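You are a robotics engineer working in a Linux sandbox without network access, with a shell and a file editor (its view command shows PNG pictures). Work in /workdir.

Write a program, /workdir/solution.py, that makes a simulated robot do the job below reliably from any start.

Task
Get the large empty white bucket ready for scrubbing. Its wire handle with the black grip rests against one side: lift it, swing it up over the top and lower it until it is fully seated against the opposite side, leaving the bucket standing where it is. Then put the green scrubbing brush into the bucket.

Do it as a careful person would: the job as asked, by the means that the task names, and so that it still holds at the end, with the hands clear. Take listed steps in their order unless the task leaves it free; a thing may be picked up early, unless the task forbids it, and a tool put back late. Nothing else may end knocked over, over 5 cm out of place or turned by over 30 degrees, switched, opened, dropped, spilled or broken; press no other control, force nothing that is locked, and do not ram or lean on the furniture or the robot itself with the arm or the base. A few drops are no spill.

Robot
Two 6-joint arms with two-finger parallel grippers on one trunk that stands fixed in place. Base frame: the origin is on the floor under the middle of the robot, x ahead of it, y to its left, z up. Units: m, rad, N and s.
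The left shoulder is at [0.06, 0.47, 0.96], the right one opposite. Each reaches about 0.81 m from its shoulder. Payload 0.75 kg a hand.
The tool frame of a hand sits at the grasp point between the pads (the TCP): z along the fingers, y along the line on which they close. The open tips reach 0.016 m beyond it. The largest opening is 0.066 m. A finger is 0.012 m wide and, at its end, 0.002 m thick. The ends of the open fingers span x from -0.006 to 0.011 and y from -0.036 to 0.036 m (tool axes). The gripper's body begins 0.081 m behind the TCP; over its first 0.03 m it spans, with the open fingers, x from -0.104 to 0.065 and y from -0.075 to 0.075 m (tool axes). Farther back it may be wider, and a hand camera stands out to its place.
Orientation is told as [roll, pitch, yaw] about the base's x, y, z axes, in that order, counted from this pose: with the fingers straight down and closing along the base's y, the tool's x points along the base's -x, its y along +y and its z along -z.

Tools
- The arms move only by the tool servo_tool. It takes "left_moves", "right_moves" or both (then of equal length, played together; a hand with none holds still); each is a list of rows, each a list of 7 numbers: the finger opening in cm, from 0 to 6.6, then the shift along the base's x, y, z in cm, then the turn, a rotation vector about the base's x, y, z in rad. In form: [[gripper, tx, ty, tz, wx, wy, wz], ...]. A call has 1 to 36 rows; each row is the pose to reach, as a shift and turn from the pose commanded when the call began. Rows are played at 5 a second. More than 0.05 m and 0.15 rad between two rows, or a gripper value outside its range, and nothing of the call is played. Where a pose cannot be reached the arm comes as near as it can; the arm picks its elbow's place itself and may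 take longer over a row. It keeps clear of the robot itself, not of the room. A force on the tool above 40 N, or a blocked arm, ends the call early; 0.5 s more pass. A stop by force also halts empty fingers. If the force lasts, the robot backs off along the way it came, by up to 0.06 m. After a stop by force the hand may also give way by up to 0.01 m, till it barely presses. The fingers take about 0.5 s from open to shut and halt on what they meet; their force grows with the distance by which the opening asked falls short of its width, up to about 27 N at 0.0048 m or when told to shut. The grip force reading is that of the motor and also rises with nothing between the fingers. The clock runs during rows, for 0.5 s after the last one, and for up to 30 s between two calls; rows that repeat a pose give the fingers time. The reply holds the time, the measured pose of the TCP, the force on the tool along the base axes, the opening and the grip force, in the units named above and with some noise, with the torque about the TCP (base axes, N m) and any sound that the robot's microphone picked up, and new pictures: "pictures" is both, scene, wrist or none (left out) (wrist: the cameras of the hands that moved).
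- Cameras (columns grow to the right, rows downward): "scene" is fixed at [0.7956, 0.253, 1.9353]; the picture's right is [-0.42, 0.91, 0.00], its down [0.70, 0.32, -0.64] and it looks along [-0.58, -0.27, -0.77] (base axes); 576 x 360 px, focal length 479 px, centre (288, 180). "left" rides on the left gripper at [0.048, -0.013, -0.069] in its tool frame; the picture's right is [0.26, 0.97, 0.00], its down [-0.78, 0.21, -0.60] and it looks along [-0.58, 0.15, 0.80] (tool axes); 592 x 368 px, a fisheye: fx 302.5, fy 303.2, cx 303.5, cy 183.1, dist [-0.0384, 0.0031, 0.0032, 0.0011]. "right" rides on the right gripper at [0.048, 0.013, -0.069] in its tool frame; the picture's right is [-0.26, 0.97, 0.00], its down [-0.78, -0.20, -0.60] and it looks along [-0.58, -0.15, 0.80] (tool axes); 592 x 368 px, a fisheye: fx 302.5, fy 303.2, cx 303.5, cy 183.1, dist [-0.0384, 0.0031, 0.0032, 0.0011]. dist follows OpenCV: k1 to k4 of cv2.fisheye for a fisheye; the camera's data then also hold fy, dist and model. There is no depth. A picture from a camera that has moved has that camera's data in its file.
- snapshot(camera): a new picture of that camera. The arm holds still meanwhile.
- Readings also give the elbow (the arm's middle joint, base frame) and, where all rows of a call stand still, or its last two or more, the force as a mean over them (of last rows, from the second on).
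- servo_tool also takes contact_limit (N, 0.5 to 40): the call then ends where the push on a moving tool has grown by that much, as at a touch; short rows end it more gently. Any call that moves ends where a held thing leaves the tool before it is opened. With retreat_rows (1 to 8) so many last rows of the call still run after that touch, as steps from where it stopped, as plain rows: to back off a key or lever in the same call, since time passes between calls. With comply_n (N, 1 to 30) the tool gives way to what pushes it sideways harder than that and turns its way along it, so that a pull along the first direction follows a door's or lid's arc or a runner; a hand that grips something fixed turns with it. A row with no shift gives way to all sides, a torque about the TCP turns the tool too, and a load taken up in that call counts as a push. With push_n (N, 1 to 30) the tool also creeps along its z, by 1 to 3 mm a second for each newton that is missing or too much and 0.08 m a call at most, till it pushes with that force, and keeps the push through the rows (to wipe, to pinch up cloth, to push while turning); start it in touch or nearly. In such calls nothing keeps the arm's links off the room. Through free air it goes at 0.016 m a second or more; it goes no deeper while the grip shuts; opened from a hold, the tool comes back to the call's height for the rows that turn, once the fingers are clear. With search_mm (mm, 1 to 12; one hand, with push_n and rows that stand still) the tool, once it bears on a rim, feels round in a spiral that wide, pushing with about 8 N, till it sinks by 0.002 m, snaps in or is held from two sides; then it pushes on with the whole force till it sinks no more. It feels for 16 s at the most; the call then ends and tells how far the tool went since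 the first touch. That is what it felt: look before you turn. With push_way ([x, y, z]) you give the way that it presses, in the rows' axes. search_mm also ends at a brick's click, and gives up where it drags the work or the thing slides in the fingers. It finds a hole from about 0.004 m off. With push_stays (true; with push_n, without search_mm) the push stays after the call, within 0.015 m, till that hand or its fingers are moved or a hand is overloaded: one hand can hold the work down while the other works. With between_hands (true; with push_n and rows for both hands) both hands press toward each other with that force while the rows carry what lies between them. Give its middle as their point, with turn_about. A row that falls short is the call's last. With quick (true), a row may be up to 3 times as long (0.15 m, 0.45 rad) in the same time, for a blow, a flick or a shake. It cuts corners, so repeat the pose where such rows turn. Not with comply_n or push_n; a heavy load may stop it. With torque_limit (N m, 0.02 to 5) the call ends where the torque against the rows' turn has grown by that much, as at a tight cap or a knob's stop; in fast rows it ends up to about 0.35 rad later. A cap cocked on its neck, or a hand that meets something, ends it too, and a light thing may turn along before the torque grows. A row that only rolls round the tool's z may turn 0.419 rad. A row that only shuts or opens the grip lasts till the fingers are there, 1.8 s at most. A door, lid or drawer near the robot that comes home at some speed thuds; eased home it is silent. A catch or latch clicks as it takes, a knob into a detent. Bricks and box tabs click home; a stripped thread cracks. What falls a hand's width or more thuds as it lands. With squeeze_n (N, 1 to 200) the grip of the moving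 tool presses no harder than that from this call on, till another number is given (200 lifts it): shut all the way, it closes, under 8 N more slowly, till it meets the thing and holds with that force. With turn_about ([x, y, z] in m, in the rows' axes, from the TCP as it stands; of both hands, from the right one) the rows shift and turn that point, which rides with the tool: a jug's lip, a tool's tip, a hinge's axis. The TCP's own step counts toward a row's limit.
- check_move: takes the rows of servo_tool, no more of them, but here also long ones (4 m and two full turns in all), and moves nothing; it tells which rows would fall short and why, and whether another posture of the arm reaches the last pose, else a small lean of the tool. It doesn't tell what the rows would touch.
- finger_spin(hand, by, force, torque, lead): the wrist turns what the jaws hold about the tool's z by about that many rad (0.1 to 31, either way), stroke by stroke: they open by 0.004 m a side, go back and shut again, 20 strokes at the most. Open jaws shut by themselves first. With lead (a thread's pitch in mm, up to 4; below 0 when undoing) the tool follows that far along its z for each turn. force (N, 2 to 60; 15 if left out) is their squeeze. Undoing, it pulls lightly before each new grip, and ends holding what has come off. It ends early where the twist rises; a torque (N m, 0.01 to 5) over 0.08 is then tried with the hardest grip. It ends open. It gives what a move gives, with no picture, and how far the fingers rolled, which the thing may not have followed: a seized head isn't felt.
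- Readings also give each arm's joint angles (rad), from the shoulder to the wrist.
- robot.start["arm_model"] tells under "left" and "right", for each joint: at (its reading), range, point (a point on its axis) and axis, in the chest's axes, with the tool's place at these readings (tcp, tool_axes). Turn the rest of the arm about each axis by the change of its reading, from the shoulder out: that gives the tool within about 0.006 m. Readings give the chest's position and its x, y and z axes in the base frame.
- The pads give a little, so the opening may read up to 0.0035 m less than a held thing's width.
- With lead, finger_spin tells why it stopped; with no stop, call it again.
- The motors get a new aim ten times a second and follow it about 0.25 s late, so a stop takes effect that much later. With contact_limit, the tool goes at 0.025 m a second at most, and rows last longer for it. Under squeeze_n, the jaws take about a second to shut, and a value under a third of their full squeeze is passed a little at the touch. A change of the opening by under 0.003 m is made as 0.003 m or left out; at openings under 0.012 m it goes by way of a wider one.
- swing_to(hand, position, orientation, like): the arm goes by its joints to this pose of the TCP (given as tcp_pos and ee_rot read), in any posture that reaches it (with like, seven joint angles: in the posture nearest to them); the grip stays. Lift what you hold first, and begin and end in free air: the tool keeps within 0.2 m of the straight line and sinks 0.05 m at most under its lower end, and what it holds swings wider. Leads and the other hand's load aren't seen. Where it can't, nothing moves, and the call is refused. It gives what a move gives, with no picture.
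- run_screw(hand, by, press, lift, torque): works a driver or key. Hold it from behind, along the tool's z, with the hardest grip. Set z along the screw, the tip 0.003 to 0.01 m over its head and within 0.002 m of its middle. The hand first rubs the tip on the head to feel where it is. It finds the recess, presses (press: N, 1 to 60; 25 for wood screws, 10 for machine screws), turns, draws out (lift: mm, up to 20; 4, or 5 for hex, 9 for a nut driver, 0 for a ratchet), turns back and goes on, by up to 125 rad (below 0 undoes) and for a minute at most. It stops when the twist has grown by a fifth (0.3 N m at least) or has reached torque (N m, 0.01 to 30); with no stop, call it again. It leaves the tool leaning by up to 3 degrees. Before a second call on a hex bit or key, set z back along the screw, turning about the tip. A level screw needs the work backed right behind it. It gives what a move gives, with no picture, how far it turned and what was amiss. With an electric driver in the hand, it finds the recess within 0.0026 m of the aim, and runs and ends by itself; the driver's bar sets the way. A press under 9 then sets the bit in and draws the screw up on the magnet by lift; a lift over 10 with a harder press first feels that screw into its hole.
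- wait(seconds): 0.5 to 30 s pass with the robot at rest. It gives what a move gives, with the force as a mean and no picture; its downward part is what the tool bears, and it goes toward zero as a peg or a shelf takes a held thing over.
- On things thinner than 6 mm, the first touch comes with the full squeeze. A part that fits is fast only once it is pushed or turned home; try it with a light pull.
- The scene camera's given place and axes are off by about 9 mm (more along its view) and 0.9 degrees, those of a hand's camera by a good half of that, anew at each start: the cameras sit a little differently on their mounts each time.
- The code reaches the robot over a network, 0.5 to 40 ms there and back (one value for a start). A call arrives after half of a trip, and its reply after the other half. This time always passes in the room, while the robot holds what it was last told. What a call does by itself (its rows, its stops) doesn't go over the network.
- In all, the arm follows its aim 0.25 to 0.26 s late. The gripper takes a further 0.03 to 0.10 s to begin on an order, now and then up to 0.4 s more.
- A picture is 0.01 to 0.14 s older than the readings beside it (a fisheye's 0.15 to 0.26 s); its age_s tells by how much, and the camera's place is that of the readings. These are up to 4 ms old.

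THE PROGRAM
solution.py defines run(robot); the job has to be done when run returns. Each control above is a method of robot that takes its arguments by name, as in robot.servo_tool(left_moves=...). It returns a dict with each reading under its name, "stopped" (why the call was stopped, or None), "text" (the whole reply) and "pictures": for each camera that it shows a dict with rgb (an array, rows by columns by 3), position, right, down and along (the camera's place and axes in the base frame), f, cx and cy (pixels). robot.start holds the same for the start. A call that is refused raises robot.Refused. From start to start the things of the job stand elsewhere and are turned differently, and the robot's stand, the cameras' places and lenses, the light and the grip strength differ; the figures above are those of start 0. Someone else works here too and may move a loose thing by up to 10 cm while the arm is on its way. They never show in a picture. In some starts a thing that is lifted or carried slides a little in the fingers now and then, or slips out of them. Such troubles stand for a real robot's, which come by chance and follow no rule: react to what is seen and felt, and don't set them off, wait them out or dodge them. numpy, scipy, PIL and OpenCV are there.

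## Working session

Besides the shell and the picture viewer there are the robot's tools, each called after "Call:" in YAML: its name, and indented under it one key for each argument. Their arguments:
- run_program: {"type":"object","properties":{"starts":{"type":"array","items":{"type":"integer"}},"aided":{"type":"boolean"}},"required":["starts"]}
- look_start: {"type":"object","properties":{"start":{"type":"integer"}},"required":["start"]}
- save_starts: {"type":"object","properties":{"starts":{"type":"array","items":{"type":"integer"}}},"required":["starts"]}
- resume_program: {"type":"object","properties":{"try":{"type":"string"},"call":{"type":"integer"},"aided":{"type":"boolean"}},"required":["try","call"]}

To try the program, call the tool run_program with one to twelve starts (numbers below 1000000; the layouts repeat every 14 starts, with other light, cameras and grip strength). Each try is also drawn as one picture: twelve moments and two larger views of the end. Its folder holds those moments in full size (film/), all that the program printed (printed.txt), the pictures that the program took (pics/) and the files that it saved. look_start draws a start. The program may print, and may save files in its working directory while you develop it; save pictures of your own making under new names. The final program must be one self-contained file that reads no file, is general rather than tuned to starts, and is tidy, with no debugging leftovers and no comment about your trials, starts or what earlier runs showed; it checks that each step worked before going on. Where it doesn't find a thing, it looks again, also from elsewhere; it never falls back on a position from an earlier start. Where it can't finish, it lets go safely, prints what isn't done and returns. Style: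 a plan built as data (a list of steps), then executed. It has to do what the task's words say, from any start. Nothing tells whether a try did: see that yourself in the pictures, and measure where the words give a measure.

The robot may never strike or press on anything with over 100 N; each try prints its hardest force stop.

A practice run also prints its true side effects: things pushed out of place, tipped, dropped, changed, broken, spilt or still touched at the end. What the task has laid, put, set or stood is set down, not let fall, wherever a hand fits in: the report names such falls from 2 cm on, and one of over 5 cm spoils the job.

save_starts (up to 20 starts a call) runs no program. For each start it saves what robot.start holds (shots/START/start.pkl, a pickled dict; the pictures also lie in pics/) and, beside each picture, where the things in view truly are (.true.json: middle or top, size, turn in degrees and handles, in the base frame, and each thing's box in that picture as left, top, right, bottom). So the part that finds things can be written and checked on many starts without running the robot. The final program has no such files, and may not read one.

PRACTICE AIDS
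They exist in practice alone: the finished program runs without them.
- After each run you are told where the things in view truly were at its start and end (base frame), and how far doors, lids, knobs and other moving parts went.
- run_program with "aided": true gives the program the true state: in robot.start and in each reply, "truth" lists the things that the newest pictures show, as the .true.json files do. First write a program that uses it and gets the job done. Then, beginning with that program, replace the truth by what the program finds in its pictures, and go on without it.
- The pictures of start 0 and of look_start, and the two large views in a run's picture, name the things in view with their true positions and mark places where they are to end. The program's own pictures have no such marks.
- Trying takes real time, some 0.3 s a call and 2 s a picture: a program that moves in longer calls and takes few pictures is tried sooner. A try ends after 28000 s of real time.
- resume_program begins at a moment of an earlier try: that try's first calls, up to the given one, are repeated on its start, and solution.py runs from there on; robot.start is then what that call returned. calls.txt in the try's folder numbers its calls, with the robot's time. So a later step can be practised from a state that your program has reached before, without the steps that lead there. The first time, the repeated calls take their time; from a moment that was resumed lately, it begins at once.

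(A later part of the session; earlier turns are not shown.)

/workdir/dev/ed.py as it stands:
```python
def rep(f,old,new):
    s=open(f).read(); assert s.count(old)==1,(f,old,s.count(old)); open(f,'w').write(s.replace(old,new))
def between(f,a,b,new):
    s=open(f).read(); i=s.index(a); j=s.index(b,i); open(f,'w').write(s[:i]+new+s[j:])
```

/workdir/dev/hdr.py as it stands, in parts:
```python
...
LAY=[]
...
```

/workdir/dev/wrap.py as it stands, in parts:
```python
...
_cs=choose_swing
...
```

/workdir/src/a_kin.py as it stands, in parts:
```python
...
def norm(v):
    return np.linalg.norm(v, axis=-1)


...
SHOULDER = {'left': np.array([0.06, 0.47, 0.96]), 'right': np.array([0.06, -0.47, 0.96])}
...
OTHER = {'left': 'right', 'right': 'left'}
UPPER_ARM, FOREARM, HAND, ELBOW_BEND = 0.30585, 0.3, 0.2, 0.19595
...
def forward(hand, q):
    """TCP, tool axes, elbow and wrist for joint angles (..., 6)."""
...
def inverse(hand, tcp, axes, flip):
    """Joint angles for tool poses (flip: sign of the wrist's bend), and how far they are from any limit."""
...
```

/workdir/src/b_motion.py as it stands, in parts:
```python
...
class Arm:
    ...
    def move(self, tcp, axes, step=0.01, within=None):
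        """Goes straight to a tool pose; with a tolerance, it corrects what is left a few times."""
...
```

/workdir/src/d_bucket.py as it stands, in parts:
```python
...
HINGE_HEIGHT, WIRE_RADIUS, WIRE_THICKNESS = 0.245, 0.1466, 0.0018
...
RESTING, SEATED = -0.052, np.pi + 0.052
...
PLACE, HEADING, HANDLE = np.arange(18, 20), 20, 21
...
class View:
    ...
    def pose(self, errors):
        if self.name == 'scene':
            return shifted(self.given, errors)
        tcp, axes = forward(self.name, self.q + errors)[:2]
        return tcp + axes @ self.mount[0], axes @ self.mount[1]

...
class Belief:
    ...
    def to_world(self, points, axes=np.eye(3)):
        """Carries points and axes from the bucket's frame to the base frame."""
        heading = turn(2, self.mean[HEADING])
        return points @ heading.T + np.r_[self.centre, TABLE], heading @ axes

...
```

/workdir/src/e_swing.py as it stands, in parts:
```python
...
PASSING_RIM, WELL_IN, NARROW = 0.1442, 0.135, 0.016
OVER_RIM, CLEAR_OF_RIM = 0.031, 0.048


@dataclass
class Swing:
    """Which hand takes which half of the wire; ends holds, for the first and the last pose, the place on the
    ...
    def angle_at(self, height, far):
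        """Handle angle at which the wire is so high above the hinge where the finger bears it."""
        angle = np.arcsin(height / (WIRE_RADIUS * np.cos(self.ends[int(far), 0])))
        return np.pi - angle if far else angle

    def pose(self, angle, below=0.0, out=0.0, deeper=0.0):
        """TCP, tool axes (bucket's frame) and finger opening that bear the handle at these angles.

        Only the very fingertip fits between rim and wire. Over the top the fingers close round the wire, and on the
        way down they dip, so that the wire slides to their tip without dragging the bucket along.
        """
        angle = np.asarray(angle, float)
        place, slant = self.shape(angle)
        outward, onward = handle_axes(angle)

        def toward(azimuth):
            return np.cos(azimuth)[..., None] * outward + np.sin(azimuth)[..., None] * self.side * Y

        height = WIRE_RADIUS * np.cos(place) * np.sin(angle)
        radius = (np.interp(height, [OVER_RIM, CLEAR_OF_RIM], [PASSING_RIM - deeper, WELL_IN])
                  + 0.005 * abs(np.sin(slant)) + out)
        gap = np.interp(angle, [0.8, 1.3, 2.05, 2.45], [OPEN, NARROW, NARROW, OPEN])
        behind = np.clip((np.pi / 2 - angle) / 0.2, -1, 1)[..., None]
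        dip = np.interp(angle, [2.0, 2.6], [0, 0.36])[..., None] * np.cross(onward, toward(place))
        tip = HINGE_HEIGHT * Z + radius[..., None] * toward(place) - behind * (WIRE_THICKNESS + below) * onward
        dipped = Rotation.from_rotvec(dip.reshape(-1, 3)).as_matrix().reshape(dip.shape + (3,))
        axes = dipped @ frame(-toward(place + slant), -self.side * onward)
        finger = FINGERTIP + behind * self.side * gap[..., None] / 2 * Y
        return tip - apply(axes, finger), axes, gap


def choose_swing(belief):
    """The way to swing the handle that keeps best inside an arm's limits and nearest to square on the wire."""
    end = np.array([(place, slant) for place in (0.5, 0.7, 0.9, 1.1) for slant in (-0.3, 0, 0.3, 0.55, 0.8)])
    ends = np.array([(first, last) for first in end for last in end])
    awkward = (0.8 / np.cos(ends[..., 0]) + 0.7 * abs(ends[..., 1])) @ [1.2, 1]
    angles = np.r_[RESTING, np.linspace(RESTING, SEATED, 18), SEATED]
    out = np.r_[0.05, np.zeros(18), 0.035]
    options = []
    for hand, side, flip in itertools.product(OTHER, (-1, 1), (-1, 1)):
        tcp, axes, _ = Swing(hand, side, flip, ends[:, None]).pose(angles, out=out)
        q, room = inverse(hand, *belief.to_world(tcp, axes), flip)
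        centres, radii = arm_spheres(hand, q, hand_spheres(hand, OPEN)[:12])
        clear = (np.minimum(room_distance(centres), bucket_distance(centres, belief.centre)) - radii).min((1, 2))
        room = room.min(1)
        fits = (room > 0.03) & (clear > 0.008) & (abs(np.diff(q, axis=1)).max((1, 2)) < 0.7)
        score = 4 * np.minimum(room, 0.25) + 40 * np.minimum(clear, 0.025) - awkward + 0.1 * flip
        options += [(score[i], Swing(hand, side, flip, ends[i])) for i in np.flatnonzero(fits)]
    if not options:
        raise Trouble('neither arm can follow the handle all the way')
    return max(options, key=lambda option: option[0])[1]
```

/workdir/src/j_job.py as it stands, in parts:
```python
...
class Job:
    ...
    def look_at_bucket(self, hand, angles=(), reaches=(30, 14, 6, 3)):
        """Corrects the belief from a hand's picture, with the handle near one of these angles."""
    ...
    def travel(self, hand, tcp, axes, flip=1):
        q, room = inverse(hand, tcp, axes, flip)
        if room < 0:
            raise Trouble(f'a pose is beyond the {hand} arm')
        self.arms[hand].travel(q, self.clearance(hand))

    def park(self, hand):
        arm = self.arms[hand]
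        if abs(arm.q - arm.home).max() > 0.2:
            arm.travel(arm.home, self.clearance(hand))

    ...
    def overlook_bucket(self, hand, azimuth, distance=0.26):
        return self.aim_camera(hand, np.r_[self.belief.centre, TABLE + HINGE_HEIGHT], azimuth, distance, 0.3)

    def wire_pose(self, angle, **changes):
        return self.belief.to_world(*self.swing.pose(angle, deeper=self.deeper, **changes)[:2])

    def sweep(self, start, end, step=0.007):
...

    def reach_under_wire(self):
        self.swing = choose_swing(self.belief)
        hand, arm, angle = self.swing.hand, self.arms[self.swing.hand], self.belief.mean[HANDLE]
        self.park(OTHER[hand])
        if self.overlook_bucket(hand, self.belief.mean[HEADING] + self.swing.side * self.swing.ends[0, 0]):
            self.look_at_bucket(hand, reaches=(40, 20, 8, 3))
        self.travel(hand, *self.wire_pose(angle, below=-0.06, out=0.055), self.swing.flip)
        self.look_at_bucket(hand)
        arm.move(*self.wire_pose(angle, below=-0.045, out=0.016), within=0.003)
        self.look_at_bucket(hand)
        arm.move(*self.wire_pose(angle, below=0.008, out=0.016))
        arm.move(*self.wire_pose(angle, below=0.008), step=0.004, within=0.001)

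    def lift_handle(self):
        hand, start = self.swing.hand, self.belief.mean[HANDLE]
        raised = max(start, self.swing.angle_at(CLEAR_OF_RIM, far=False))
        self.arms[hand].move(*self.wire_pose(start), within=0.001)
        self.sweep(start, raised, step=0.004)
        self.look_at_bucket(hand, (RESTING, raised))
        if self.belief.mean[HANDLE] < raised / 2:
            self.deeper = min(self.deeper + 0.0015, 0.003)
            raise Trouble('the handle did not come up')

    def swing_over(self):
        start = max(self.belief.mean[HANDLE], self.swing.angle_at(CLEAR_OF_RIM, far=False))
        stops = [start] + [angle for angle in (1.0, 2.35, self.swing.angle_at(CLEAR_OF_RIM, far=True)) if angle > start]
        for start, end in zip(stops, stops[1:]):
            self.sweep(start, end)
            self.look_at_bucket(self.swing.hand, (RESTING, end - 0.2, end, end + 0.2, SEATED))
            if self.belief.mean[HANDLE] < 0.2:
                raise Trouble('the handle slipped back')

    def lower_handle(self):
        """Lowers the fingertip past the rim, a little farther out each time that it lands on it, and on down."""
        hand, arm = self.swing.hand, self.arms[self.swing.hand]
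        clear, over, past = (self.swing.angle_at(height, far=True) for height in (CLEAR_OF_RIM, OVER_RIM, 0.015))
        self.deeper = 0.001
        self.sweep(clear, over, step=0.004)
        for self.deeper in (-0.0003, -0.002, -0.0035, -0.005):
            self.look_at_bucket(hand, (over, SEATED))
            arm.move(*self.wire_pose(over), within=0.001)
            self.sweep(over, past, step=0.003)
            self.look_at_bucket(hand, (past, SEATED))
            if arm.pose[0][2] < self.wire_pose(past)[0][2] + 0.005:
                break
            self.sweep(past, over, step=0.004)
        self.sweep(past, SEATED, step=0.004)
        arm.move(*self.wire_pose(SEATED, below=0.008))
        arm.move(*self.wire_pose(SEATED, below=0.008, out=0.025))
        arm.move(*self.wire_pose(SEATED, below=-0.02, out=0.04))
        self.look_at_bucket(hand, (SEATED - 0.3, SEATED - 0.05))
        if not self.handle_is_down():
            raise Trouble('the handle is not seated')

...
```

```bash
cd /workdir && cat src/f_brush.py src/g_carry.py; cat dev/mk.sh dev/lg.sh dev/swingonly.py dev/sw14.py dev/hdr.py dev/ed.py
```

```text
# ----------------------------------------------------------------------------
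# The brush, in its own frame: origin in the middle of its bar, x toward its
# nose, z away from its bristles. A pose is a pair of a position and axes.
# ----------------------------------------------------------------------------
BAR_HEIGHT, BAR_WIDTH, BAR_THICKNESS = 0.0745, 0.027, 0.0194
BRUSH_MIDDLE = np.array([0.0086, 0.0, -0.033])
BRUSH_PLAN = np.array([(x, side * half_width, 0) for side in (-1, 1) for x, half_width in (
    (-0.0819, 0.0151), (-0.0786, 0.0211), (-0.0721, 0.0239), (0.0405, 0.0315), (0.0568, 0.0266), (0.0812, 0.0059))])
BRUSH_BACK = np.vstack([BRUSH_PLAN * scale + [BRUSH_MIDDLE[0], 0, z] for scale, z in (
    ((0.954, 0.873, 0), -0.0523), (1, -0.049), (1, -0.0419), ((0.954, 0.873, 0), -0.0386))])
BRISTLES = BRUSH_PLAN * [0.92, 0.85, 0] + [BRUSH_MIDDLE[0], 0, -BAR_HEIGHT]
RESTING_WAYS = ((0.0, BAR_HEIGHT, 0.06), (1.75, 0.02, 0.25), (-1.75, 0.02, 0.25))  # roll, bar's height, roll's spread


def arch_pieces():
    """The arched handle as convex sets of points: for each end a post and a bend, and the bar between them."""
    around = np.linspace(0, 2 * np.pi, 12, endpoint=False)[:, None]
    section = np.sin(around) * Y * BAR_WIDTH / 2 + np.cos(around) * Z * BAR_THICKNESS / 2
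    pieces, bar = [], []
    for end, foot in ((-1, -0.0549), (1, 0.068)):
        bend = [(section + 0.0195 * Z) @ turn(1, end * a).T + [end * 0.0395, 0, -0.0195] for a in np.radians([0, 30, 60, 90])]
        pieces += [np.vstack(bend), np.vstack([bend[-1], section @ turn(1, np.pi / 2).T + [foot, 0, -0.0419]])]
        bar += bend[:2]
    return pieces + [np.vstack(bar)]


GREEN_PIECES = [BRUSH_BACK] + arch_pieces()
BRUSH_CORNERS = np.vstack([BRISTLES, BRUSH_BACK[24:36], list(itertools.product((-0.06, 0.06), (-0.012, 0.012), [0.004]))])
BRUSH_SPHERES = np.array([[x, 0, -0.05, 0.034] for x in (-0.047, -0.012, 0.023, 0.058)]
                         + [[x, 0, -0.006, 0.018] for x in (-0.05, -0.017, 0.017, 0.05)])


def chained(outer, inner):
    return outer[0] + apply(outer[1], inner[0]), outer[1] @ inner[1]


def inverted(pose):
    back = np.swapaxes(pose[1], -1, -2)
    return -apply(back, pose[0]), back


def brush_spheres(pose):
    return np.c_[pose[0] + BRUSH_SPHERES[:, :3] @ pose[1].T, BRUSH_SPHERES[:, 3]]


def greenness(rgb):
    """How much green stands out, raised where a green thing lies in the shade; and where a thing is plainly green."""
    red, green, blue = np.moveaxis(cv2.GaussianBlur(rgb.astype(np.float32), (0, 0), 0.7), -1, 0)
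    excess, is_green = (green - (red + blue) / 2) / 70, green - np.maximum(red, blue) > 0.08 * (green + 15)
    share, total = (cv2.GaussianBlur(np.float32(part * is_green), (0, 0), 8) for part in (1, excess / 0.45))
    return (excess * np.clip((share + 0.05) / (total + 0.05), 1, 4))[..., None], is_green


def brush_outline(eye):
    """Outline of the green parts for align: each piece's silhouette, less what lies within another's."""
    facing = frame(BRUSH_MIDDLE - eye, np.array([0.3, 0.9, 0.1]))

    def flat(p):
        p = (p - eye) @ facing
        return p[:, :2] / np.maximum(p[:, 2:], 1e-3)

    hulls = [p[cv2.convexHull(flat(p).astype(np.float32), returnPoints=False)[:, 0]] for p in GREEN_PIECES]
    points, steps = [], []
    for hull in hulls:
        sides = np.roll(hull, -1, 0) - hull
        count = (norm(sides) / 0.004).astype(int) + 1
        steps.append(np.repeat(sides / count[:, None], count, 0))
        points.append(hull[0] + np.cumsum(steps[-1], 0) - steps[-1] / 2)
    owner = np.repeat(np.arange(len(hulls)), [len(p) for p in points])
    points, free = np.vstack(points), np.ones(len(owner), bool)
    for index, corners in enumerate(map(flat, hulls)):
        side, to = unit(np.roll(corners, -1, 0) - corners), flat(points)[:, None] - corners
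        free &= (side[:, 0] * to[..., 1] - side[:, 1] * to[..., 0] < -0.001).any(1) | (owner == index)
    return points, np.vstack(steps), -np.ones(len(points)), 1.0 * free


@dataclass
class Sighting:
    pose: tuple
    quality: float
    support: float


def fit_brush(view, camera, pose, spread, reaches):
    """Lays the brush on a picture's green, from a pose that is known to a spread (6: shifts, turns in its own axes)."""
    def outline(x):
        position, axes = chained(pose, (x[:3], from_rotvec(x[3:])))
        return brush_outline((camera[0] - position) @ axes)

    def project(x, points):
        position, axes = chained(pose, (x[:3], from_rotvec(x[3:])))
        return view.lens.pixels((points @ axes.T + position - camera[0]) @ camera[1])

    fit = align(view.green, view.blind, outline, project, np.zeros(6),
                np.diag(np.array(spread, float) ** -2), reaches)
    return Sighting(chained(pose, (fit.x[:3], from_rotvec(fit.x[3:]))), fit.quality, fit.support)


def green_places(view, camera):
    """Places on the bench, likeliest first, at which a picture shows a green patch of about the brush's size."""
    _, _, boxes, middles = cv2.connectedComponentsWithStats((view.is_green & (view.blind < 0.5)).astype(np.uint8))
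    rays = view.lens.rays(middles[1:]) @ camera[1].T
    distances = (TABLE + 0.04 - camera[0][2]) / np.minimum(rays[:, 2], -0.05)
    places, areas = camera[0] + distances[:, None] * rays, boxes[1:, 4] * (distances / view.lens.focal[0]) ** 2
    likely = (areas > 0.001) & (areas < 0.025) & (abs(places[:, :2] - [0.4, 0]) < [0.4, 0.8]).all(1)
    return list(places[likely][np.argsort(abs(areas[likely] - 0.009))][:3])


def locate_brush(view, camera):
    """Searches a picture for the brush on the bench, standing or on its side; None if it isn't there."""
    found = []
    for place, (roll, height, loose), yaw in itertools.product(
            green_places(view, camera), RESTING_WAYS, np.arange(12) * np.pi / 6):
        axes = turn(2, yaw) @ turn(0, roll)
        position = np.r_[(place - axes @ BRUSH_MIDDLE)[:2], TABLE + height]
        reach = int(0.025 * view.lens.focal[0] / norm(place - camera[0])) + 2
        spread = np.r_[[0.015] * 3, loose, 0.06 + 0.2 * abs(axes[2, 1:])]
        found.append(fit_brush(view, camera, (position, axes), spread, (reach, 10, 5, 3)))
    found = [sighting for sighting in found if sighting.quality > 0.45]
    return best(found) if found else None


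# ----------------------------------------------------------------------------
# Getting the brush to the bucket's floor. A grasp is the tool's pose in the
# brush's frame; the hand that picks it up may have to pass it to the other.
# ----------------------------------------------------------------------------
BUCKET_FLOOR, AJAR, STAND_OFF = TABLE + 0.006, 0.046, 0.10
OFFSETS, TILTS = np.arange(-0.11, 0.081, 0.007), np.arange(-0.3, 1.3, 0.045)


@dataclass
class Grasp:
    hand: str
    pose: tuple
    gap: float
    cost: float = 0.0

    def tool(self, brush, back=0.0):
        """The tool's pose so far back on its way in, on which it nods to keep the brush before its camera."""
        nod, eye = turn(1, 3.2 * np.asarray(back)), nominal_mount(self.hand)[0]
        return chained(chained(brush, self.pose), (eye - nod @ eye - np.multiply.outer(back, Z), nod))

    def spheres(self, back=0.0):
        hand, (tcp, axes) = hand_spheres(self.hand, self.gap), self.tool((np.zeros(3), np.eye(3)), back)
        return hand[:, :3] @ axes.T + tcp, hand[:, 3]


def all_grasps(hand, rolls):
    """Grasps near either end of the bar, from above or from a side, with the fingers leaning toward its middle."""
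    for roll, end, tilt, facing in itertools.product(rolls, (-1, 1), np.radians([0, 15, 30, 45, 58]), (-1, 1)):
        axes = turn(0, roll) @ frame([-end * np.sin(tilt), 0, -np.cos(tilt)], facing * Y)
        position = end * 0.028 * X - axes @ [0.003, 0, 0.005 if roll else -0.003]
        yield Grasp(hand, (position, axes), 0.036 if roll else 0.056, 0.3 * tilt)


def shortfall(value, least, ample):
    """A cost that is 0 from an ample value on, 1 at the least value that will do, and infinite below that."""
    return np.where(value < least, np.inf, (np.maximum(ample - value, 0) / (ample - least)) ** 2)


def reach_cost(grasp, brush, centre, margin):
    """Cost of coming up to the brush (at any number of poses) for this grasp."""
    back = np.array([0, STAND_OFF / 2, STAND_OFF]).reshape((3,) + (1,) * (brush[0].ndim - 1))
    q, room = inverse(grasp.hand, *grasp.tool(brush, back), 1)
    cost = np.array(shortfall(room.min(0), 0.1, 0.45) + shortfall(-abs(np.diff(q, axis=0)).max((0, -1)), -0.8, -0.35))
    usable = np.isfinite(cost)
    centres, radii = arm_spheres(grasp.hand, q[:, usable], hand_spheres(grasp.hand, grasp.gap)[:12])
    clear = (np.minimum(room_distance(centres), bucket_distance(centres, centre)) - radii).min((0, -1))
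    cost[usable] += shortfall(clear, margin, margin + 0.04)
    return cost


def poses_in_bucket(hand, held, centre, facing, heights, offsets=OFFSETS[:, None], tilts=TILTS):
    """Tool poses in the plane through shoulder and bucket, with the held brush's lowest point at these heights."""
    away = unit(np.r_[centre - SHOULDER[hand][:2], 0])
    sideways = facing * np.cross(Z, away)
    axes = frame(np.sin(tilts)[:, None] * away - np.cos(tilts)[:, None] * Z, sideways)
    corners = (held[0] + BRUSH_CORNERS @ held[1].T) @ np.swapaxes(axes, 1, 2)
    tcp = (np.r_[centre, BUCKET_FLOOR] + offsets[..., None] * away - (corners[0] @ sideways).mean() * 0.7 * sideways
           + (heights - corners[..., 2].min(1))[..., None] * Z)
    return tcp, np.broadcast_to(axes, tcp.shape + (3,)), tcp[..., None, :] + corners


def cost_in_bucket(hand, centre, tcp, axes, corners):
    q, room = inverse(hand, tcp, axes, 1)
    cost = shortfall(room, 0.03, 0.2) + shortfall(bucket_distance(corners, centre, hollow=True).min(-1), 0.003, 0.016)
    usable = np.isfinite(cost)
    centres, radii = arm_spheres(hand, q[usable], hand_spheres(hand, AJAR))
    cost[usable] += 1.5 * shortfall((bucket_distance(centres, centre, hollow=True) - radii).min(-1), 0.006, 0.025)
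    return cost


def release_costs(hand, held, centre, facing, heights):
    """Cost of letting go at each height, offset and tilt, mostly by how far the brush's middle would sink."""
    tcp, axes, corners = poses_in_bucket(hand, held, centre, facing, heights[:, None, None])
    sinks = (tcp + axes @ (held[0] + held[1] @ BRUSH_MIDDLE))[..., 2] - BUCKET_FLOOR - 0.04
    cost = cost_in_bucket(hand, centre, tcp, axes, corners)
    return cost + 6 * shortfall(-sinks, -0.045, 0.0) + 50 * heights[:, None, None], cost


def plan_descent(hand, held, centre):
    """Cost and tool poses of the best way from above the rim to where the brush is let go."""
    heights, ways = np.arange(0, BUCKET_HEIGHT + 0.045, 0.008), []
    for facing in (-1, 1):
        if not np.isfinite(release_costs(hand, held, centre, facing, heights[:5])[0]).any():
            continue
        ending, passing = release_costs(hand, held, centre, facing, heights)
        total = 0.1 * passing
        for level in range(len(heights) - 2, -1, -1):
            total[level] += minimum_filter(total[level + 1], 3, mode='nearest')
        cells = [np.unravel_index((total + ending).argmin(), total.shape)]
        cost, grid = (total + ending).min(), np.indices(total.shape[1:])
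        for level in range(cells[0][0] + 1, len(heights)):
            apart = abs(grid - np.reshape(cells[-1][1:], (2, 1, 1)))
            choice = np.where(apart.max(0) > 1, np.inf, total[level] + 1e-3 * apart.sum(0))
            cells.append((level, *np.unravel_index(choice.argmin(), choice.shape)))
        level, offset, tilt = np.array(cells[::-1]).T
        offset, tilt = (np.r_[uniform_filter1d(v, 3)[:-1], v[-1]] for v in (OFFSETS[offset], TILTS[tilt]))
        ways.append((cost, poses_in_bucket(hand, held, centre, facing, heights[level], offset, tilt)[:2]))
    return min(ways, key=lambda way: way[0], default=(np.inf, None))


def hands_apart(giver, taker):
    """Least distance between two hands at the brush, as either comes or goes."""
    pairs = [(giver.spheres(a), taker.spheres(b)) for a, b in ((0, 0), (0.03, 0), (0.07, 0), (0, 0.03), (0, 0.07))]
    return min((sphere_distance(first[0], *second) - first[1]).min() for first, second in pairs)


def plan_meeting(giver, taker, centre):
    """Cost and pose of the brush at which two hands can both hold it, low and above the bench if they can."""
    places = np.array(list(itertools.product(np.arange(0.3, 0.5, 0.045), np.arange(-0.15, 0.3, 0.05),
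                                             np.arange(1.0, 1.4, 0.06))))
    places = places[bucket_distance(places, centre) > 0.1]
    yaw, roll, pitch = np.array(list(itertools.product(np.arange(16) * np.pi / 8, np.arange(-4, 5) * 0.4, (-0.4, 0, 0.4)))).T
    axes = turn(2, yaw) @ turn(1, pitch) @ turn(0, roll)
    cost = 3 * (places[:, 2:] - 1) + 8 * np.maximum(0.4 - places[:, :1], 0) + 0.3 * (1 - axes[:, 2, 2])
    for grasp in (giver, taker):
        wrists = places[:, None] + axes @ (grasp.pose[0] - HAND * grasp.pose[1][:, 2])
        cost[norm(wrists - SHOULDER[grasp.hand]) > UPPER_ARM + FOREARM] = np.inf
    for grasp in (giver, taker):
        i, j = np.nonzero(np.isfinite(cost))
        cost[i, j] += reach_cost(grasp, (places[i], axes[j]), centre, 0.025)
    i, j = np.nonzero(np.isfinite(cost))
    first, second = (arm_spheres(grasp.hand, inverse(grasp.hand, *grasp.tool((places[i], axes[j])), 1)[0], np.zeros((0, 4)))[0]
                     for grasp in (giver, taker))
    cost[i, j] += shortfall(norm(first[:, None] - second[:, :, None]).min((1, 2)), 0.12, 0.18)
    i, j = np.unravel_index(cost.argmin(), cost.shape)
    return cost[i, j], (places[i], axes[j])


def placing_grasps(centre):
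    """Grasps of either hand from which it can set the brush down in the bucket, with what that costs."""
    grasps = [grasp for hand in OTHER for grasp in all_grasps(hand, [0])]
    for grasp in grasps:
        grasp.cost = plan_descent(grasp.hand, inverted(grasp.pose), centre)[0]
    return [grasp for grasp in grasps if np.isfinite(grasp.cost)]


def plan_passing(givers, takers, centre):
    """The cheapest way from one of some grasps to one of others: cost, both grasps and the pose at which they meet."""
    pairs = [(giver.cost + taker.cost + 1.5 + shortfall(hands_apart(giver, taker), 0.008, 0.02), giver, taker)
             for giver in givers for taker in takers if giver.hand != taker.hand]
    ways = [(np.inf, None, None, None)]
    for cost, giver, taker in sorted(pairs, key=lambda pair: pair[0])[:30]:
        if cost + 1 < min(way[0] for way in ways):
            extra, meeting = plan_meeting(giver, taker, centre)
            ways.append((cost + extra, giver, taker, meeting))
    return min(ways, key=lambda way: way[0])


def choose_pick(brush, centre, takers):
    """The grasp with which to take the brush off the bench, judged by the whole way to the bucket's floor."""
    rolls = [0] if brush[1][2, 2] > 0.7 else [-np.sign(brush[1][2, 1]) * np.pi / 2]
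    grasps = [grasp for hand in OTHER for grasp in all_grasps(hand, rolls)]
    for grasp in grasps:
        grasp.cost += reach_cost(grasp, brush, centre, 0.008)
    grasps = [grasp for grasp in grasps if np.isfinite(grasp.cost)]
    ways = [(grasp.cost + plan_descent(grasp.hand, inverted(grasp.pose), centre)[0], grasp) for grasp in grasps]
    cost, grasp = min(ways + [plan_passing(grasps, takers, centre)[:2]], key=lambda way: way[0])
    if not np.isfinite(cost):
        raise Trouble('there is no way to take the brush from where it lies to the floor of the bucket')
    return grasp


def plan_laying_aside(grasp, centre):
    """A pose at which a hand can leave the brush on the free part of the bench."""
    options = [((x, y, TABLE + height), turn(2, yaw) @ turn(0, roll))
               for x in np.arange(0.35, 0.52, 0.04) for y in np.arange(0.05, 0.36, 0.04)
               for yaw in np.arange(16) * np.pi / 8 for roll, height, _ in RESTING_WAYS
               if norm(centre - (x, y)) > 0.22]
    places, axes = map(np.array, zip(*options))
    cost = reach_cost(grasp, (places, axes), centre, 0.008) + 5 * abs(places[:, 0] - 0.42) + (1 - axes[:, 2, 2])
    if not np.isfinite(cost.min()):
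        raise Trouble('there is no free place on the bench within reach')
    return places[cost.argmin()], axes[cost.argmin()]
#!/bin/bash
cd /workdir; cat src/[a-y]_*.py dev/util.py dev/wrap.py src/z_run.py dev/tail.py "$@" > solution.py; python3 -m py_compile solution.py
#!/bin/bash
# compact log
awk '{k=$1" "$2; if ($2=="brush" && k==p) {if ($4>q) {b=$0;q=$4}} else {if (b!="") print b; b=$0; q=$4}; p=k} END{print b}' /workdir/runs/$1/log.txt | sed -e 's/  */ /g' -e 's/\[ /[/g' -e 's/\. / /g' -e 's/\.\]/]/g' -e 's/array//g' | cut -c1-175
del PLAN[6:]
exec(open('dev/hdr.py').read())
for s,(c,h,_,_) in enumerate(LAY):
    out=[]
    for dc,dh in ((0,0),((.01,.01),.05),((-.01,-.01),-.05)):
        B=Belief(); B.mean[PLACE]=c+dc; B.mean[HEADING]=h+dh; t0=time.time()
        try: w=choose_swing(B); 
        except Trouble: out.append('none'); continue
        a=np.linspace(RESTING,SEATED,60); q,room=inverse(w.hand,*B.to_world(*w.pose(a)[:2]),w.flip)
        out.append('%s%+d%+d %s %.2f'%(w.hand[0],w.side,w.flip,w.ends.ravel(),room.min()))
    print(s,c,'%.0f'%(np.degrees(h)%360),' | '.join(out),'%.1fs'%(time.time()-t0))
print(w.pose(np.array([0.,3.0]))[1][:,:,2])
import glob,sys,json,time; sys.path.insert(0,'dev'); from sheet import sheet; from zoom import zoom
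for f in sorted(glob.glob('src/[a-y]_*.py'))+['dev/util.py']: exec(open(f).read())
LAY=[]
for s in range(14):
    T={t['name']:t for t in json.load(open(f'shots/{s}/pics/000_scene.true.json'))['things']}
    LAY.append((np.array(T['bucket']['centre'][:2]),np.radians(T['bucket']['yaw']-90),np.array(T['scrubbing brush']['centre'][:2]),np.radians(T['scrubbing brush']['yaw'])))
def rep(f,old,new):
    s=open(f).read(); assert s.count(old)==1,(f,old,s.count(old)); open(f,'w').write(s.replace(old,new))
def between(f,a,b,new):
    s=open(f).read(); i=s.index(a); j=s.index(b,i); open(f,'w').write(s[:i]+new+s[j:])
```

```bash
cd /workdir && cat dev/util.py dev/wrap.py dev/tail.py; time python3 dev/sw14.py; nproc; dev/lg.sh 025_start13 | head -60; dev/lg.sh 025_start2 | head -80
```

```text
import pickle
np.set_printoptions(suppress=True,linewidth=200,precision=3)
def truth(r,name):
    t=r['truth']; t=t['things'] if isinstance(t,dict) else t
    t=[x for x in t if x['name']==name]
    return t[0] if t else None
def dots(im,uv,col=(255,0,0),k=1,r=1):
    for u in uv:
        if abs(u).max()<3000: cv2.circle(im,(int((u[0]+.5)*k*8-4),int((u[1]+.5)*k*8-4)),int(r*8),col,-1,cv2.LINE_AA,3)
def dumpview(v): return vars(v)|{'lens':vars(v.lens),'tones':0,'green':0,'is_green':0}
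def loadview(d):
    v=View.__new__(View); v.__dict__.update(d); v.lens=Lens.__new__(Lens); v.lens.__dict__.update(d['lens']); v.tones=even_tones(v.rgb); v.green,v.is_green=greenness(v.rgb); return v
def look_q(A,eye,target,cl,mount):
    a=unit(target-eye); best=None
    F=frame(a,np.array([.45,.89,.3]))@turn(2,np.arange(0,6.28,.1))@turn(0,-.25); R=F@mount[1].T; p=eye-R@mount[0]
    for flip in (1,-1):
        q,room=inverse(A.hand,p,R,flip); ok=(room>.1)&(cl(q)>.02)
        for x in q[ok]:
            c=abs(x-A.q).sum()+2*(flip<0)
            if best is None or c<best[0]: best=c,x
def loadpic(f):
    import json
    d=json.load(open(f[:-4]+'.json')); d['rgb']=cv2.imread(f)[...,::-1].copy(); return d
def overlay(v,B,tag='',gamma=.7):
    x=B.mean[np.r_[ERRORS[v.name],18:22]]; eye=(v.pose(x[:6])[0]-[x[6],x[7],TABLE])@turn(2,x[8]); o=bucket_outline(eye,x[9])
    im=(255*(v.rgb[...,::-1]/255)**gamma).astype(np.uint8).copy(); dots(im,v.pixels(x[:6],posed(o[0][o[3]>0],x[9])@turn(2,x[8]).T+[x[6],x[7],TABLE]),(0,0,255),1,.6); cv2.putText(im,tag,(5,20),0,.6,(0,200,0),2); return im
def boverlay(v,cam,pose,tag='',gamma=.7):
    im=(255*(v.rgb[...,::-1]/255)**gamma).astype(np.uint8).copy()
    if pose is not None:
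        o=brush_outline((cam[0]-pose[0])@pose[1]); dots(im,v.lens.pixels((o[0][o[3]>0]@pose[1].T+pose[0]-cam[0])@cam[1]),(0,0,255),1,.6)
    cv2.putText(im,tag,(5,20),0,.6,(0,200,255),2); return im
def rpy(R): return np.degrees(Rotation.from_matrix(R).as_euler('xyz')).round()

LOG=[]; LAST={}
class Spy:
    def __init__(s,robot): s._r=robot; s.start=robot.start; s.Refused=robot.Refused; LAST['r']=robot.start
    def __getattr__(s,k):
        def f(**kw):
            r=getattr(s._r,k)(**kw); LAST['r']=r; LAST['t']=r.get('time',LAST.get('t'))
            if r.get('stopped') or 'out of reach' in r['text']: print('   !!',k,r['stopped'],[l for l in r['text'].split('\n') if 'reach' in l][:2])
            return r
        return f
def tr():
    r=LAST['r']
    if 'truth' not in r: return ''
    hd,bk=truth(r,'bucket handle'),truth(r,'bucket')
    return (' | psi %.2f'%np.radians(90-hd['now']) if hd else '')+(' %s %.0f t%d'%(bk['centre'][:2],(bk['yaw']-90)%360,bk['tilt']) if bk else '')
_pic=Job.picture
def picture(s,name):
    v=_pic(s,name); LAST['v']=v; LOG.append((dumpview(v),copy.deepcopy(vars(s.belief)),LAST['r'].get('truth'),LAST.get('step'))); return v
Job.picture=picture
_seeing=Belief.seeing
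def tipr(s,hand):
    B=s.belief; A=s.arms[hand]; p,R=A.pose; T=np.array([p+R@[xx,y*A.opening/2,.016] for y in (1,-1) for xx in(-.001,.004,.0088)])-[*B.centre,TABLE]; T=T[np.argsort(T[:,2])][:3]
    return 'r %.1f z %.1f'%(norm(T-HINGE_HEIGHT*Z).min()*1000,T[1,2]*1000)
def report(s,tag,pre=''):
    v=LAST['v']; B=s.belief; cv2.imwrite('fit%02d.jpg'%(len(LOG)-1),overlay(v,B,'        '+tag)); tips=''
    if v.name!='scene':
        tips=pre+' > '+tipr(s,v.name)
    print('%2d %-7s q %.2f'%(len(LOG)-1,tag,B.quality),v.name[0],(B.mean[ERRORS[v.name]]*1000).round(),tips,'psi %.2f'%B.mean[HANDLE],B.centre,'%.0f'%(np.degrees(B.mean[HEADING])%360),tr())
_look=Job.look_at_bucket
def look(s,*a,**k):
    pre=tipr(s,a[0])
    try: _look(s,*a,**k)
    except Trouble: report(s,'UNSEEN'); raise
    report(s,'look',pre)
Job.look_at_bucket=look
_or=orient_bucket
def orient_bucket(*a):
    b,lead=_or(*a); print('   orient q %.2f lead %.0f'%(b.quality,lead)); return b,lead
def savelog(): pickle.dump(LOG,open('log.pkl','wb'))
def trb():
    r=LAST['r']
    if 'truth' not in r: return ''
    b=truth(r,'scrubbing brush')
    return ' | brush %s yaw %.0f tilt %d low %.3f'%(b['centre'],b['yaw'],b['tilt'],b['foot_top_z'][0]) if b else ''
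_fb=fit_brush
def fit_brush(view,cam,pose,spread,reaches):
    S=_fb(view,cam,pose,spread,reaches)
    if len(reaches)==5:
        held=cam is view.mount; d=chained(inverted(pose),S.pose); J=LAST['J']; A=J.arms[view.name]
        cv2.imwrite('fit%02d.jpg'%(len(LOG)-1),boverlay(view,cam,S.pose,'        '+('held' if held else 'brush')))
        W=chained(A.pose,S.pose) if held else S.pose
        print('%2d %-7s q %.2f'%(len(LOG)-1,'held' if held else 'brush',S.quality),view.name[0],'d',(d[0]*1000).round(),rpy(d[1]),'at',W[0]+W[1]@BRUSH_MIDDLE,rpy(W[1]),'gap %.4f'%A.opening,trb())
    return S
_lb=locate_brush
def locate_brush(view,cam):
    S=_lb(view,cam); cv2.imwrite('fit%02d.jpg'%(len(LOG)-1),boverlay(view,cam,S and S.pose,'        locate'))
    print('%2d locate '%(len(LOG)-1),S and ('q %.2f'%S.quality,S.pose[0]+S.pose[1]@BRUSH_MIDDLE,rpy(S.pose[1])),trb()); return S
def desc(g):
    z=g.pose[1][:,2]; end=np.sign(g.pose[0][0]); return '%s end%+d t%.0f cam-%s'%(g.hand[0],end,np.degrees(np.arcsin(abs(z[0]))),'out' if g.pose[1][0,0]*end>0 else 'in')
_tb=Job.take_brush
def take_brush(s,g): print('   take',desc(g)); _tb(s,g)
Job.take_brush=take_brush

_init=Job.__init__
def init(s,robot): _init(s,Spy(robot)); LAST['J']=s
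Job.__init__=init
_fbk=Job.find_bucket
def fbk(s): _fbk(s); report(s,'found')
Job.find_bucket=fbk
_rh=recover_handle
def recover_handle(*a):
    b,lead=_rh(*a); print('   recover q %.2f lead %.0f psi %.2f'%(b.quality,lead,b.mean[HANDLE])); return b,lead
_cs=choose_swing
def choose_swing(b):
    w=_cs(b); print('   swing',w.hand,w.side,w.flip,w.ends.ravel(),[round(float(m[1]),2) for m in LAST['J'].mounts.values()]); return w
import sys,io
_attempt=attempt
def attempt(job,what,action):
    LAST['step']=what; print('==',what,LAST.get('t')); return _attempt(job,what,action)
_run=run
def run(robot):
    out=sys.stdout; sys.stdout=buf=io.StringIO()
    try: _run(robot)
    finally:
        sys.stdout=out; savelog(); open('log.txt','w').write(buf.getvalue())
        for l in buf.getvalue().split('\n'):
            if any(k in l for k in ('Could','Done','Not done','!!','take l','take r','swing l','swing r')): print(l[:150])
0 [ 0.458 -0.17 ] 178 r+1+1 [ 0.5 -0.3  0.7  0.8] 0.42 | r+1+1 [ 0.5 -0.3  0.9  0.8] 0.41 | r+1+1 [0.5 0.  0.9 0.3] 0.27 0.7s
1 [ 0.437 -0.142] 182 l-1+1 [0.5 0.  0.9 0.8] 0.26 | l-1+1 [0.5 0.  0.9 0.8] 0.31 | r+1+1 [0.5 0.  0.9 0.3] 0.27 0.8s
2 [0.372 0.032] 164 r+1+1 [0.7 0.  0.7 0.3] 0.67 | r+1+1 [0.5 0.  0.7 0.3] 0.45 | r+1+1 [0.7 0.  0.7 0. ] 0.31 0.7s
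3 [ 0.444 -0.087] 127 r+1+1 [0.7 0.  0.5 0. ] 0.47 | r+1+1 [0.7 0.  0.5 0. ] 0.40 | r+1+1 [0.7 0.  0.5 0. ] 0.41 0.7s
4 [ 0.482 -0.099] 115 r+1+1 [0.7 0.  0.7 0. ] 0.37 | r+1+1 [0.7 0.  0.7 0. ] 0.40 | r+1+1 [0.7 0.  0.5 0. ] 0.23 0.7s
5 [ 0.437 -0.084] 151 r+1+1 [0.5 0.  0.7 0. ] 0.39 | r+1+1 [0.5 0.  0.7 0.3] 0.68 | r+1+1 [0.5 0.  0.7 0. ] 0.44 0.7s
6 [ 0.438 -0.015] 193 l-1+1 [0.5  0.   0.7  0.55] 0.58 | l-1+1 [0.5  0.   0.7  0.55] 0.65 | l-1+1 [0.5  0.   0.7  0.55] 0.50 0.7s
7 [ 0.445 -0.079] 120 r+1+1 [0.7 0.  0.5 0. ] 0.36 | r+1+1 [0.7 0.  0.5 0. ] 0.33 | r+1+1 [0.5 0.3 0.5 0. ] 0.34 0.7s
8 [ 0.442 -0.084] 126 r+1+1 [0.7 0.  0.5 0. ] 0.45 | r+1+1 [0.7 0.  0.5 0. ] 0.43 | r+1+1 [0.7 0.  0.5 0. ] 0.39 0.7s
9 [ 0.49  -0.046] 111 r+1+1 [0.9 0.  0.7 0. ] 0.37 | r+1+1 [0.7 0.3 0.7 0. ] 0.34 | r+1+1 [0.9 0.  0.7 0. ] 0.33 0.7s
10 [ 0.405 -0.015] 207 l-1+1 [0.7 0.  0.7 0. ] 0.35 | l-1+1 [0.5 0.  0.7 0. ] 0.31 | l-1+1 [0.7 0.  0.7 0. ] 0.25 0.7s
11 [ 0.381 -0.079] 192 l-1+1 [0.7 0.  0.9 0. ] 0.22 | l-1+1 [0.7 0.  0.7 0.3] 0.34 | l-1+1 [0.7  0.   0.7  0.55] 0.64 0.7s
12 [ 0.479 -0.095] 143 r+1+1 [0.5 0.  0.7 0. ] 0.48 | r+1+1 [0.5 0.  0.7 0. ] 0.24 | r+1+1 [0.5 0.  0.7 0. ] 0.53 0.6s
13 [0.46 0.01] 243 l-1+1 [0.7 0.3 0.7 0. ] 0.35 | l-1+1 [0.9 0.  0.7 0. ] 0.34 | l-1+1 [0.7 0.3 0.7 0. ] 0.42 0.7s
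[[-0.54   0.841  0.   ]
 [ 0.659  0.603 -0.45 ]]
2
== get the arms ready None
== find the bucket 1.6
 orient q 0.62 lead 16
 1 found q 0.62 l [1 -6 -5 7 -20 -7] > r 307.7 z 457.5 psi -0.06 [0.465 0.009] 241 | psi -0.05 [0.46, 0.01] 243 t0
== reach under the handle 8.0
 swing left -1 1 [0.7 0.3 0.7 0 ] [0.88, 0.75]
 2 look q 0.63 l [-2 -3 -7 20 -26 -23] r 304.0 z 450.4 > r 305.0 z 450.7 psi -0.06 [0.468 0.01 ] 242 | psi -0.05 [0.46, 0.01] 243 t0
Could not reach under the handle: a pose is beyond the left arm.
== back off 14.0
== find the bucket 15.9
 recover q 0.64 lead 27 psi -0.06
 4 found q 0.64 l [2 -4 -13 20 -12 -31] > r 307.3 z 454.2 psi -0.06 [0.467 0.015] 244 | psi -0.05 [0.46, 0.01] 243 t0
== reach under the handle 19.5
 swing left -1 1 [0.7 0.3 0.7 0 ] [0.88, 0.75]
 5 look q 0.63 l [-1 -10 -15 24 -8 -38] r 303.1 z 450.5 > r 306.3 z 454.2 psi -0.06 [0.467 0.017] 244 | psi -0.05 [0.46, 0.01] 243 t0
Could not reach under the handle: a pose is beyond the left arm.
== back off 24.4
== find the bucket 26.3
 recover q 0.65 lead 26 psi -0.05
 7 found q 0.65 l [1 -12 -15 21 -5 -42] > r 304.2 z 453.6 psi -0.05 [0.466 0.016] 244 | psi -0.05 [0.46, 0.01] 243 t0
== reach under the handle 29.9
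 swing left -1 1 [0.7 0.3 0.7 0 ] [0.88, 0.75]
 8 look q 0.63 l [-2 -16 -13 21 -4 -37] r 303.9 z 452.0 > r 306.1 z 453.5 psi -0.05 [0.466 0.018] 244 | psi -0.05 [0.46, 0.01] 243 t0
Could not reach under the handle: a pose is beyond the left arm.
== back off 35.1
== find the bucket 36.9
 recover q 0.62 lead 23 psi -0.05
10 found q 0.62 l [-1 -16 -11 24 1 -38] > r 302.0 z 453.9 psi -0.05 [0.467 0.021] 244 | psi -0.05 [0.46, 0.01] 243 t0
== reach under the handle 40.6
 swing left -1 1 [0.7 0.3 0.7 0 ] [0.88, 0.75]
11 look q 0.63 l [-2 -16 -13 28 1 -44] r 304.5 z 453.0 > r 305.7 z 455.0 psi -0.05 [0.467 0.021] 245 | psi -0.05 [0.46, 0.01] 243 t0
Could not reach under the handle: a pose is beyond the left arm.
== back off 45.5
== find the bucket 47.4
 recover q 0.64 lead 25 psi -0.05
13 found q 0.64 l [-2 -16 -11 28 1 -46] > r 302.1 z 454.2 psi -0.05 [0.467 0.021] 245 | psi -0.05 [0.46, 0.01] 243 t0
== reach under the handle 51.0
 swing left -1 1 [0.7 0.3 0.7 0 ] [0.88, 0.75]
14 look q 0.62 l [-4 -21 -10 28 2 -44] r 304.6 z 454.6 > r 305.5 z 456.1 psi -0.05 [0.467 0.023] 245 | psi -0.05 [0.46, 0.01] 243 t0
Could not reach under the handle: a pose is beyond the left arm.
== back off 55.9
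== take the hands clear 57.7
Not done: reach under the handle; lift the handle; swing the handle over the top; lower the handle till it is seated.
== get the arms ready None
== find the bucket 1.6
 orient q 0.60 lead 32
 1 found q 0.60 l [2 -28 -21 -27 48 -26] > r 295.7 z 459.6 psi -0.05 [0.355 0.036] 162 | psi -0.05 [0.372, 0.032] 164 t0
== reach under the handle 8.1
 swing right 1 1 [0.7 0 0.7 0 ] [0.92, 0.79]
 2 look q 0.64 r [10 1 -20 -17 -25 -13] r 305.7 z 454.7 > r 326.0 z 467.0 psi -0.05 [0.373 0.037] 166 | psi -0.05 [0.372, 0.032] 164 t0
 3 look q 0.65 r [21 3 -22 -18 -47 -5] r 207.3 z 294.2 > r 211.0 z 292.1 psi -0.04 [0.373 0.037] 166 | psi -0.05 [0.372, 0.032] 164 t0
 4 look q 0.62 r [23 -3 -12 -22 -52 -4] r 165.7 z 280.4 > r 166.3 z 279.9 psi -0.05 [0.373 0.038] 166 | psi -0.05 [0.372, 0.032] 164 t0
== lift the handle 36.1
 5 look q 0.70 r [22 6 -18 -17 -42 -4] r 135.5 z 285.4 > r 131.8 z 282.1 psi 0.40 [0.372 0.037] 165 | psi 0.40 [0.372, 0.032] 164 t0
== swing the handle over the top 43.4
 6 look q 0.62 r [21 13 -30 -15 -16 1] r 134.0 z 328.9 > r 132.5 z 327.2 psi 0.99 [0.37 0.036] 165 | psi 0.98 [0.372, 0.031] 165 t0
 7 look q 0.59 r [23 17 -20 -24 -32 20] r 136.6 z 316.7 > r 132.6 z 311.8 psi 2.39 [0.37 0.034] 165 | psi 2.37 [0.371, 0.03] 164 t0
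Could not swing the handle over the top: a pose is beyond the right arm.
== back off 57.0
Could not back off: a pose is beyond the right arm.
== find the bucket 59.5
 recover q 0.60 lead 24 psi 3.19
 9 found q 0.60 l [11 -2 -20 5 17 -43] > r 287.1 z 446.6 psi 3.19 [0.373 0.03 ] 167 | psi 3.19 [0.371, 0.029] 164 t0
Done: the handle is seated on the other side and the brush is in the bucket.
real	0m30.626s
user	0m29.134s
sys	0m0.887s
```

```bash
cd /workdir && cat > dev/t.py <<'E'
exec(open('dev/hdr.py').read())
B=Belief(); B.mean[PLACE]=[.37,.034]; B.mean[HEADING]=np.radians(165)
w=Swing('right',1,1,np.array([[.7,0],[.7,0]]))
a=np.linspace(2.2,SEATED,15); q,room=inverse(w.hand,*B.to_world(*w.pose(a)[:2]),w.flip)
print(np.c_[a,q,room])
B.mean[PLACE]=[.467,.015]; B.mean[HEADING]=np.radians(244)
w=Swing('left',-1,1,np.array([[.7,0.3],[.7,0]]))
for b,o in ((-.06,.055),(-.045,.016),(.008,.016),(0,.05),(0,0)):
    print(b,o,inverse(w.hand,*B.to_world(*w.pose(RESTING,below=b,out=o)[:2]),w.flip))
E
python3 dev/t.py
```

```text
[[ 2.2    0.606  0.49   0.559  0.755  1.685 -0.177  0.163]
 [ 2.271  0.6    0.518  0.519  0.769  1.706 -0.126  0.123]
 [ 2.342  0.594  0.553  0.466  0.784  1.731 -0.07   0.07 ]
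 [ 2.413  0.59   0.6    0.391  0.801  1.765 -0.005 -0.005]
 [ 2.484  0.582  0.687  0.238  0.828  1.826  0.086 -0.158]
 [ 2.555  0.573  0.718  0.207  0.846  1.844  0.128 -0.189]
 [ 2.626  0.559  0.737  0.207  0.878  1.852  0.156 -0.189]
 [ 2.697  0.537  0.764  0.207  0.94   1.856  0.182 -0.189]
 [ 2.768  0.51   0.789  0.207  1.004  1.865  0.206 -0.189]
 [ 2.839  0.485  0.817  0.207  1.065  1.873  0.231 -0.189]
 [ 2.91   0.468  0.846  0.207  1.123  1.876  0.257 -0.189]
 [ 2.981  0.454  0.876  0.207  1.179  1.876  0.284 -0.189]
 [ 3.052  0.443  0.906  0.207  1.234  1.874  0.31  -0.189]
 [ 3.123  0.433  0.938  0.207  1.287  1.871  0.337 -0.189]
 [ 3.194  0.425  0.969  0.207  1.339  1.867  0.363 -0.189]]
-0.06 0.055 (array([-1.558,  0.998,  0.207,  1.634,  1.657,  0.414]), np.float64(-0.18850832641055543))
-0.045 0.016 (array([-1.492,  0.806,  0.618,  1.604,  1.604,  0.191]), np.float64(0.2218296769967722))
0.008 0.016 (array([-1.49 ,  0.776,  0.851,  1.597,  1.608, -0.012]), np.float64(0.44556750661159505))
0 0.05 (array([-1.547,  0.851,  0.69 ,  1.602,  1.662,  0.077]), np.float64(0.29412160918324676))
0 0 (array([-1.463,  0.749,  0.872,  1.598,  1.58 , -0.006]), np.float64(0.4728475748498786))
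```

```bash
cd /workdir && cat > dev/t.py <<'E'
exec(open('dev/ed.py').read())
f='src/e_swing.py'
rep(f,"""OVER_RIM, CLEAR_OF_RIM = 0.031, 0.048
""","""OVER_RIM, CLEAR_OF_RIM = 0.031, 0.048
WAY_IN = ((-0.06, 0.055), (-0.045, 0.016), (0.008, 0.016), (0.008, 0.0))  # fingertip below the wire, and out from it
WAY_OUT = ((0.008, 0.0), (0.008, 0.025), (-0.02, 0.04))
""")
rep(f,"""        tip = HINGE_HEIGHT * Z + radius[..., None] * toward(place) - behind * (WIRE_THICKNESS + below) * onward
""","""        under = behind * (WIRE_THICKNESS + np.asarray(below)[..., None])
        tip = HINGE_HEIGHT * Z + radius[..., None] * toward(place) - under * onward
""")
between(f,"def choose_swing","        centres, radii =",'''def choose_swing(belief, hands):
    """The way to swing the handle that keeps best inside an arm's limits and nearest to square on the wire."""
    end = np.array([(place, slant) for place in (0.5, 0.7, 0.9, 1.1) for slant in (-0.3, 0, 0.3, 0.55, 0.8)])
    ends = np.array([(first, last) for first in end for last in end])
    awkward = (0.8 / np.cos(ends[..., 0]) + 0.7 * abs(ends[..., 1]) + 2 * np.maximum(ends[..., 0] - 0.7, 0)).sum(1)
    angles = np.pad(np.linspace(belief.mean[HANDLE], SEATED, 18), (len(WAY_IN), len(WAY_OUT)), 'edge')
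    below, out = np.vstack([WAY_IN, np.zeros((18, 2)), WAY_OUT]).T
    options = []
    for hand, side, flip in itertools.product(hands, (-1, 1), (-1, 1)):
        tcp, axes, _ = Swing(hand, side, flip, ends[:, None]).pose(angles, below, out)
        q, room = inverse(hand, *belief.to_world(tcp, axes), flip)
        slack = UPPER_ARM + FOREARM - norm(forward(hand, q)[3] - SHOULDER[hand]).max(1)
''')
rep(f,"""        score = 4 * np.minimum(room, 0.25) + 40 * np.minimum(clear, 0.025) - awkward + 0.1 * flip
""","""        score = (4 * np.minimum(room, 0.25) + 40 * np.minimum(clear, 0.025) + 50 * np.minimum(slack, 0.03)
                 - awkward + 0.1 * flip)
""")
f='src/j_job.py'
rep(f,"""    def wire_pose(self, angle, **changes):
        return self.belief.to_world(*self.swing.pose(angle, deeper=self.deeper, **changes)[:2])
""","""    def wire_pose(self, angle, below=0.0, out=0.0):
        return self.belief.to_world(*self.swing.pose(angle, below, out, self.deeper)[:2])
""")
between(f,"    def reach_under_wire","    def lift_handle",'''    def reach_under_wire(self):
        swing = choose_swing(self.belief, OTHER)
        hand, arm, angle = swing.hand, self.arms[swing.hand], self.belief.mean[HANDLE]
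        self.park(OTHER[hand])
        if self.overlook_bucket(hand, self.belief.mean[HEADING] + swing.side * swing.ends[0, 0]):
            self.look_at_bucket(hand, reaches=(40, 20, 8, 3))
        self.swing = choose_swing(self.belief, [hand])
        afar, above, beside, under = WAY_IN
        self.travel(hand, *self.wire_pose(angle, *afar), self.swing.flip)
        self.look_at_bucket(hand)
        arm.move(*self.wire_pose(angle, *above), within=0.003)
        self.look_at_bucket(hand)
        arm.move(*self.wire_pose(angle, *beside))
        arm.move(*self.wire_pose(angle, *under), step=0.004, within=0.001)

''')
rep(f,"""        arm.move(*self.wire_pose(SEATED, below=0.008))
        arm.move(*self.wire_pose(SEATED, below=0.008, out=0.025))
        arm.move(*self.wire_pose(SEATED, below=-0.02, out=0.04))
""","""        for place in WAY_OUT:
            arm.move(*self.wire_pose(SEATED, *place))
""")
rep(f,"""        stops = [start] + [angle for angle in (1.0, 2.35, self.swing.angle_at(CLEAR_OF_RIM, far=True)) if angle > start]
""","""        last = self.swing.angle_at(CLEAR_OF_RIM, far=True)
        stops = [start] + [angle for angle in (1.0, 1.9, 2.35, last) if angle > start]
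""")
rep('dev/tail.py',"""def choose_swing(b):
    w=_cs(b);""","""def choose_swing(b,h):
    w=_cs(b,h);""")
E
python3 dev/t.py && cat > dev/sw14.py <<'E'
exec(open('dev/hdr.py').read())
for s,(c,h,_,_) in enumerate(LAY):
    out=[]
    for dc,dh in ((0,0),((.015,.01),.05),((-.015,-.01),-.05)):
        B=Belief(); B.mean[PLACE]=c+dc; B.mean[HEADING]=h+dh; t0=time.time()
        try: w=choose_swing(B,OTHER); 
        except Trouble: out.append('none'); continue
        a=np.pad(np.linspace(RESTING,SEATED,60),(4,3),'edge'); b,o=np.vstack([WAY_IN,np.zeros((60,2)),WAY_OUT]).T
        q,room=inverse(w.hand,*B.to_world(*w.pose(a,b,o)[:2]),w.flip)
        out.append('%s%+d%+d %s %.2f %.0f'%(w.hand[0],w.side,w.flip,w.ends.ravel(),room.min(),1000*(.60585-norm(forward(w.hand,q)[3]-SHOULDER[w.hand]).max())))
    print(s,c,'%.0f'%(np.degrees(h)%360),' | '.join(out),'%.1fs'%(time.time()-t0))
E
python3 dev/sw14.py
```

```text
Traceback (most recent call last):
  File "/workdir/dev/t.py", line 61, in <module>
    rep('dev/tail.py',"""def choose_swing(b):
    ~~~^^^^^^^^^^^^^^^^^^^^^^^^^^^^^^^^^^^^^^
  File "<string>", line 2, in rep
AssertionError: ('dev/tail.py', 'def choose_swing(b):\n    w=_cs(b);', 0)
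Traceback (most recent call last):
  File "/workdir/dev/sw14.py", line 6, in <module>
    try: w=choose_swing(B);
           ~~~~~~~~~~~~^^^
TypeError: choose_swing() missing 1 required positional argument: 'hands'
```

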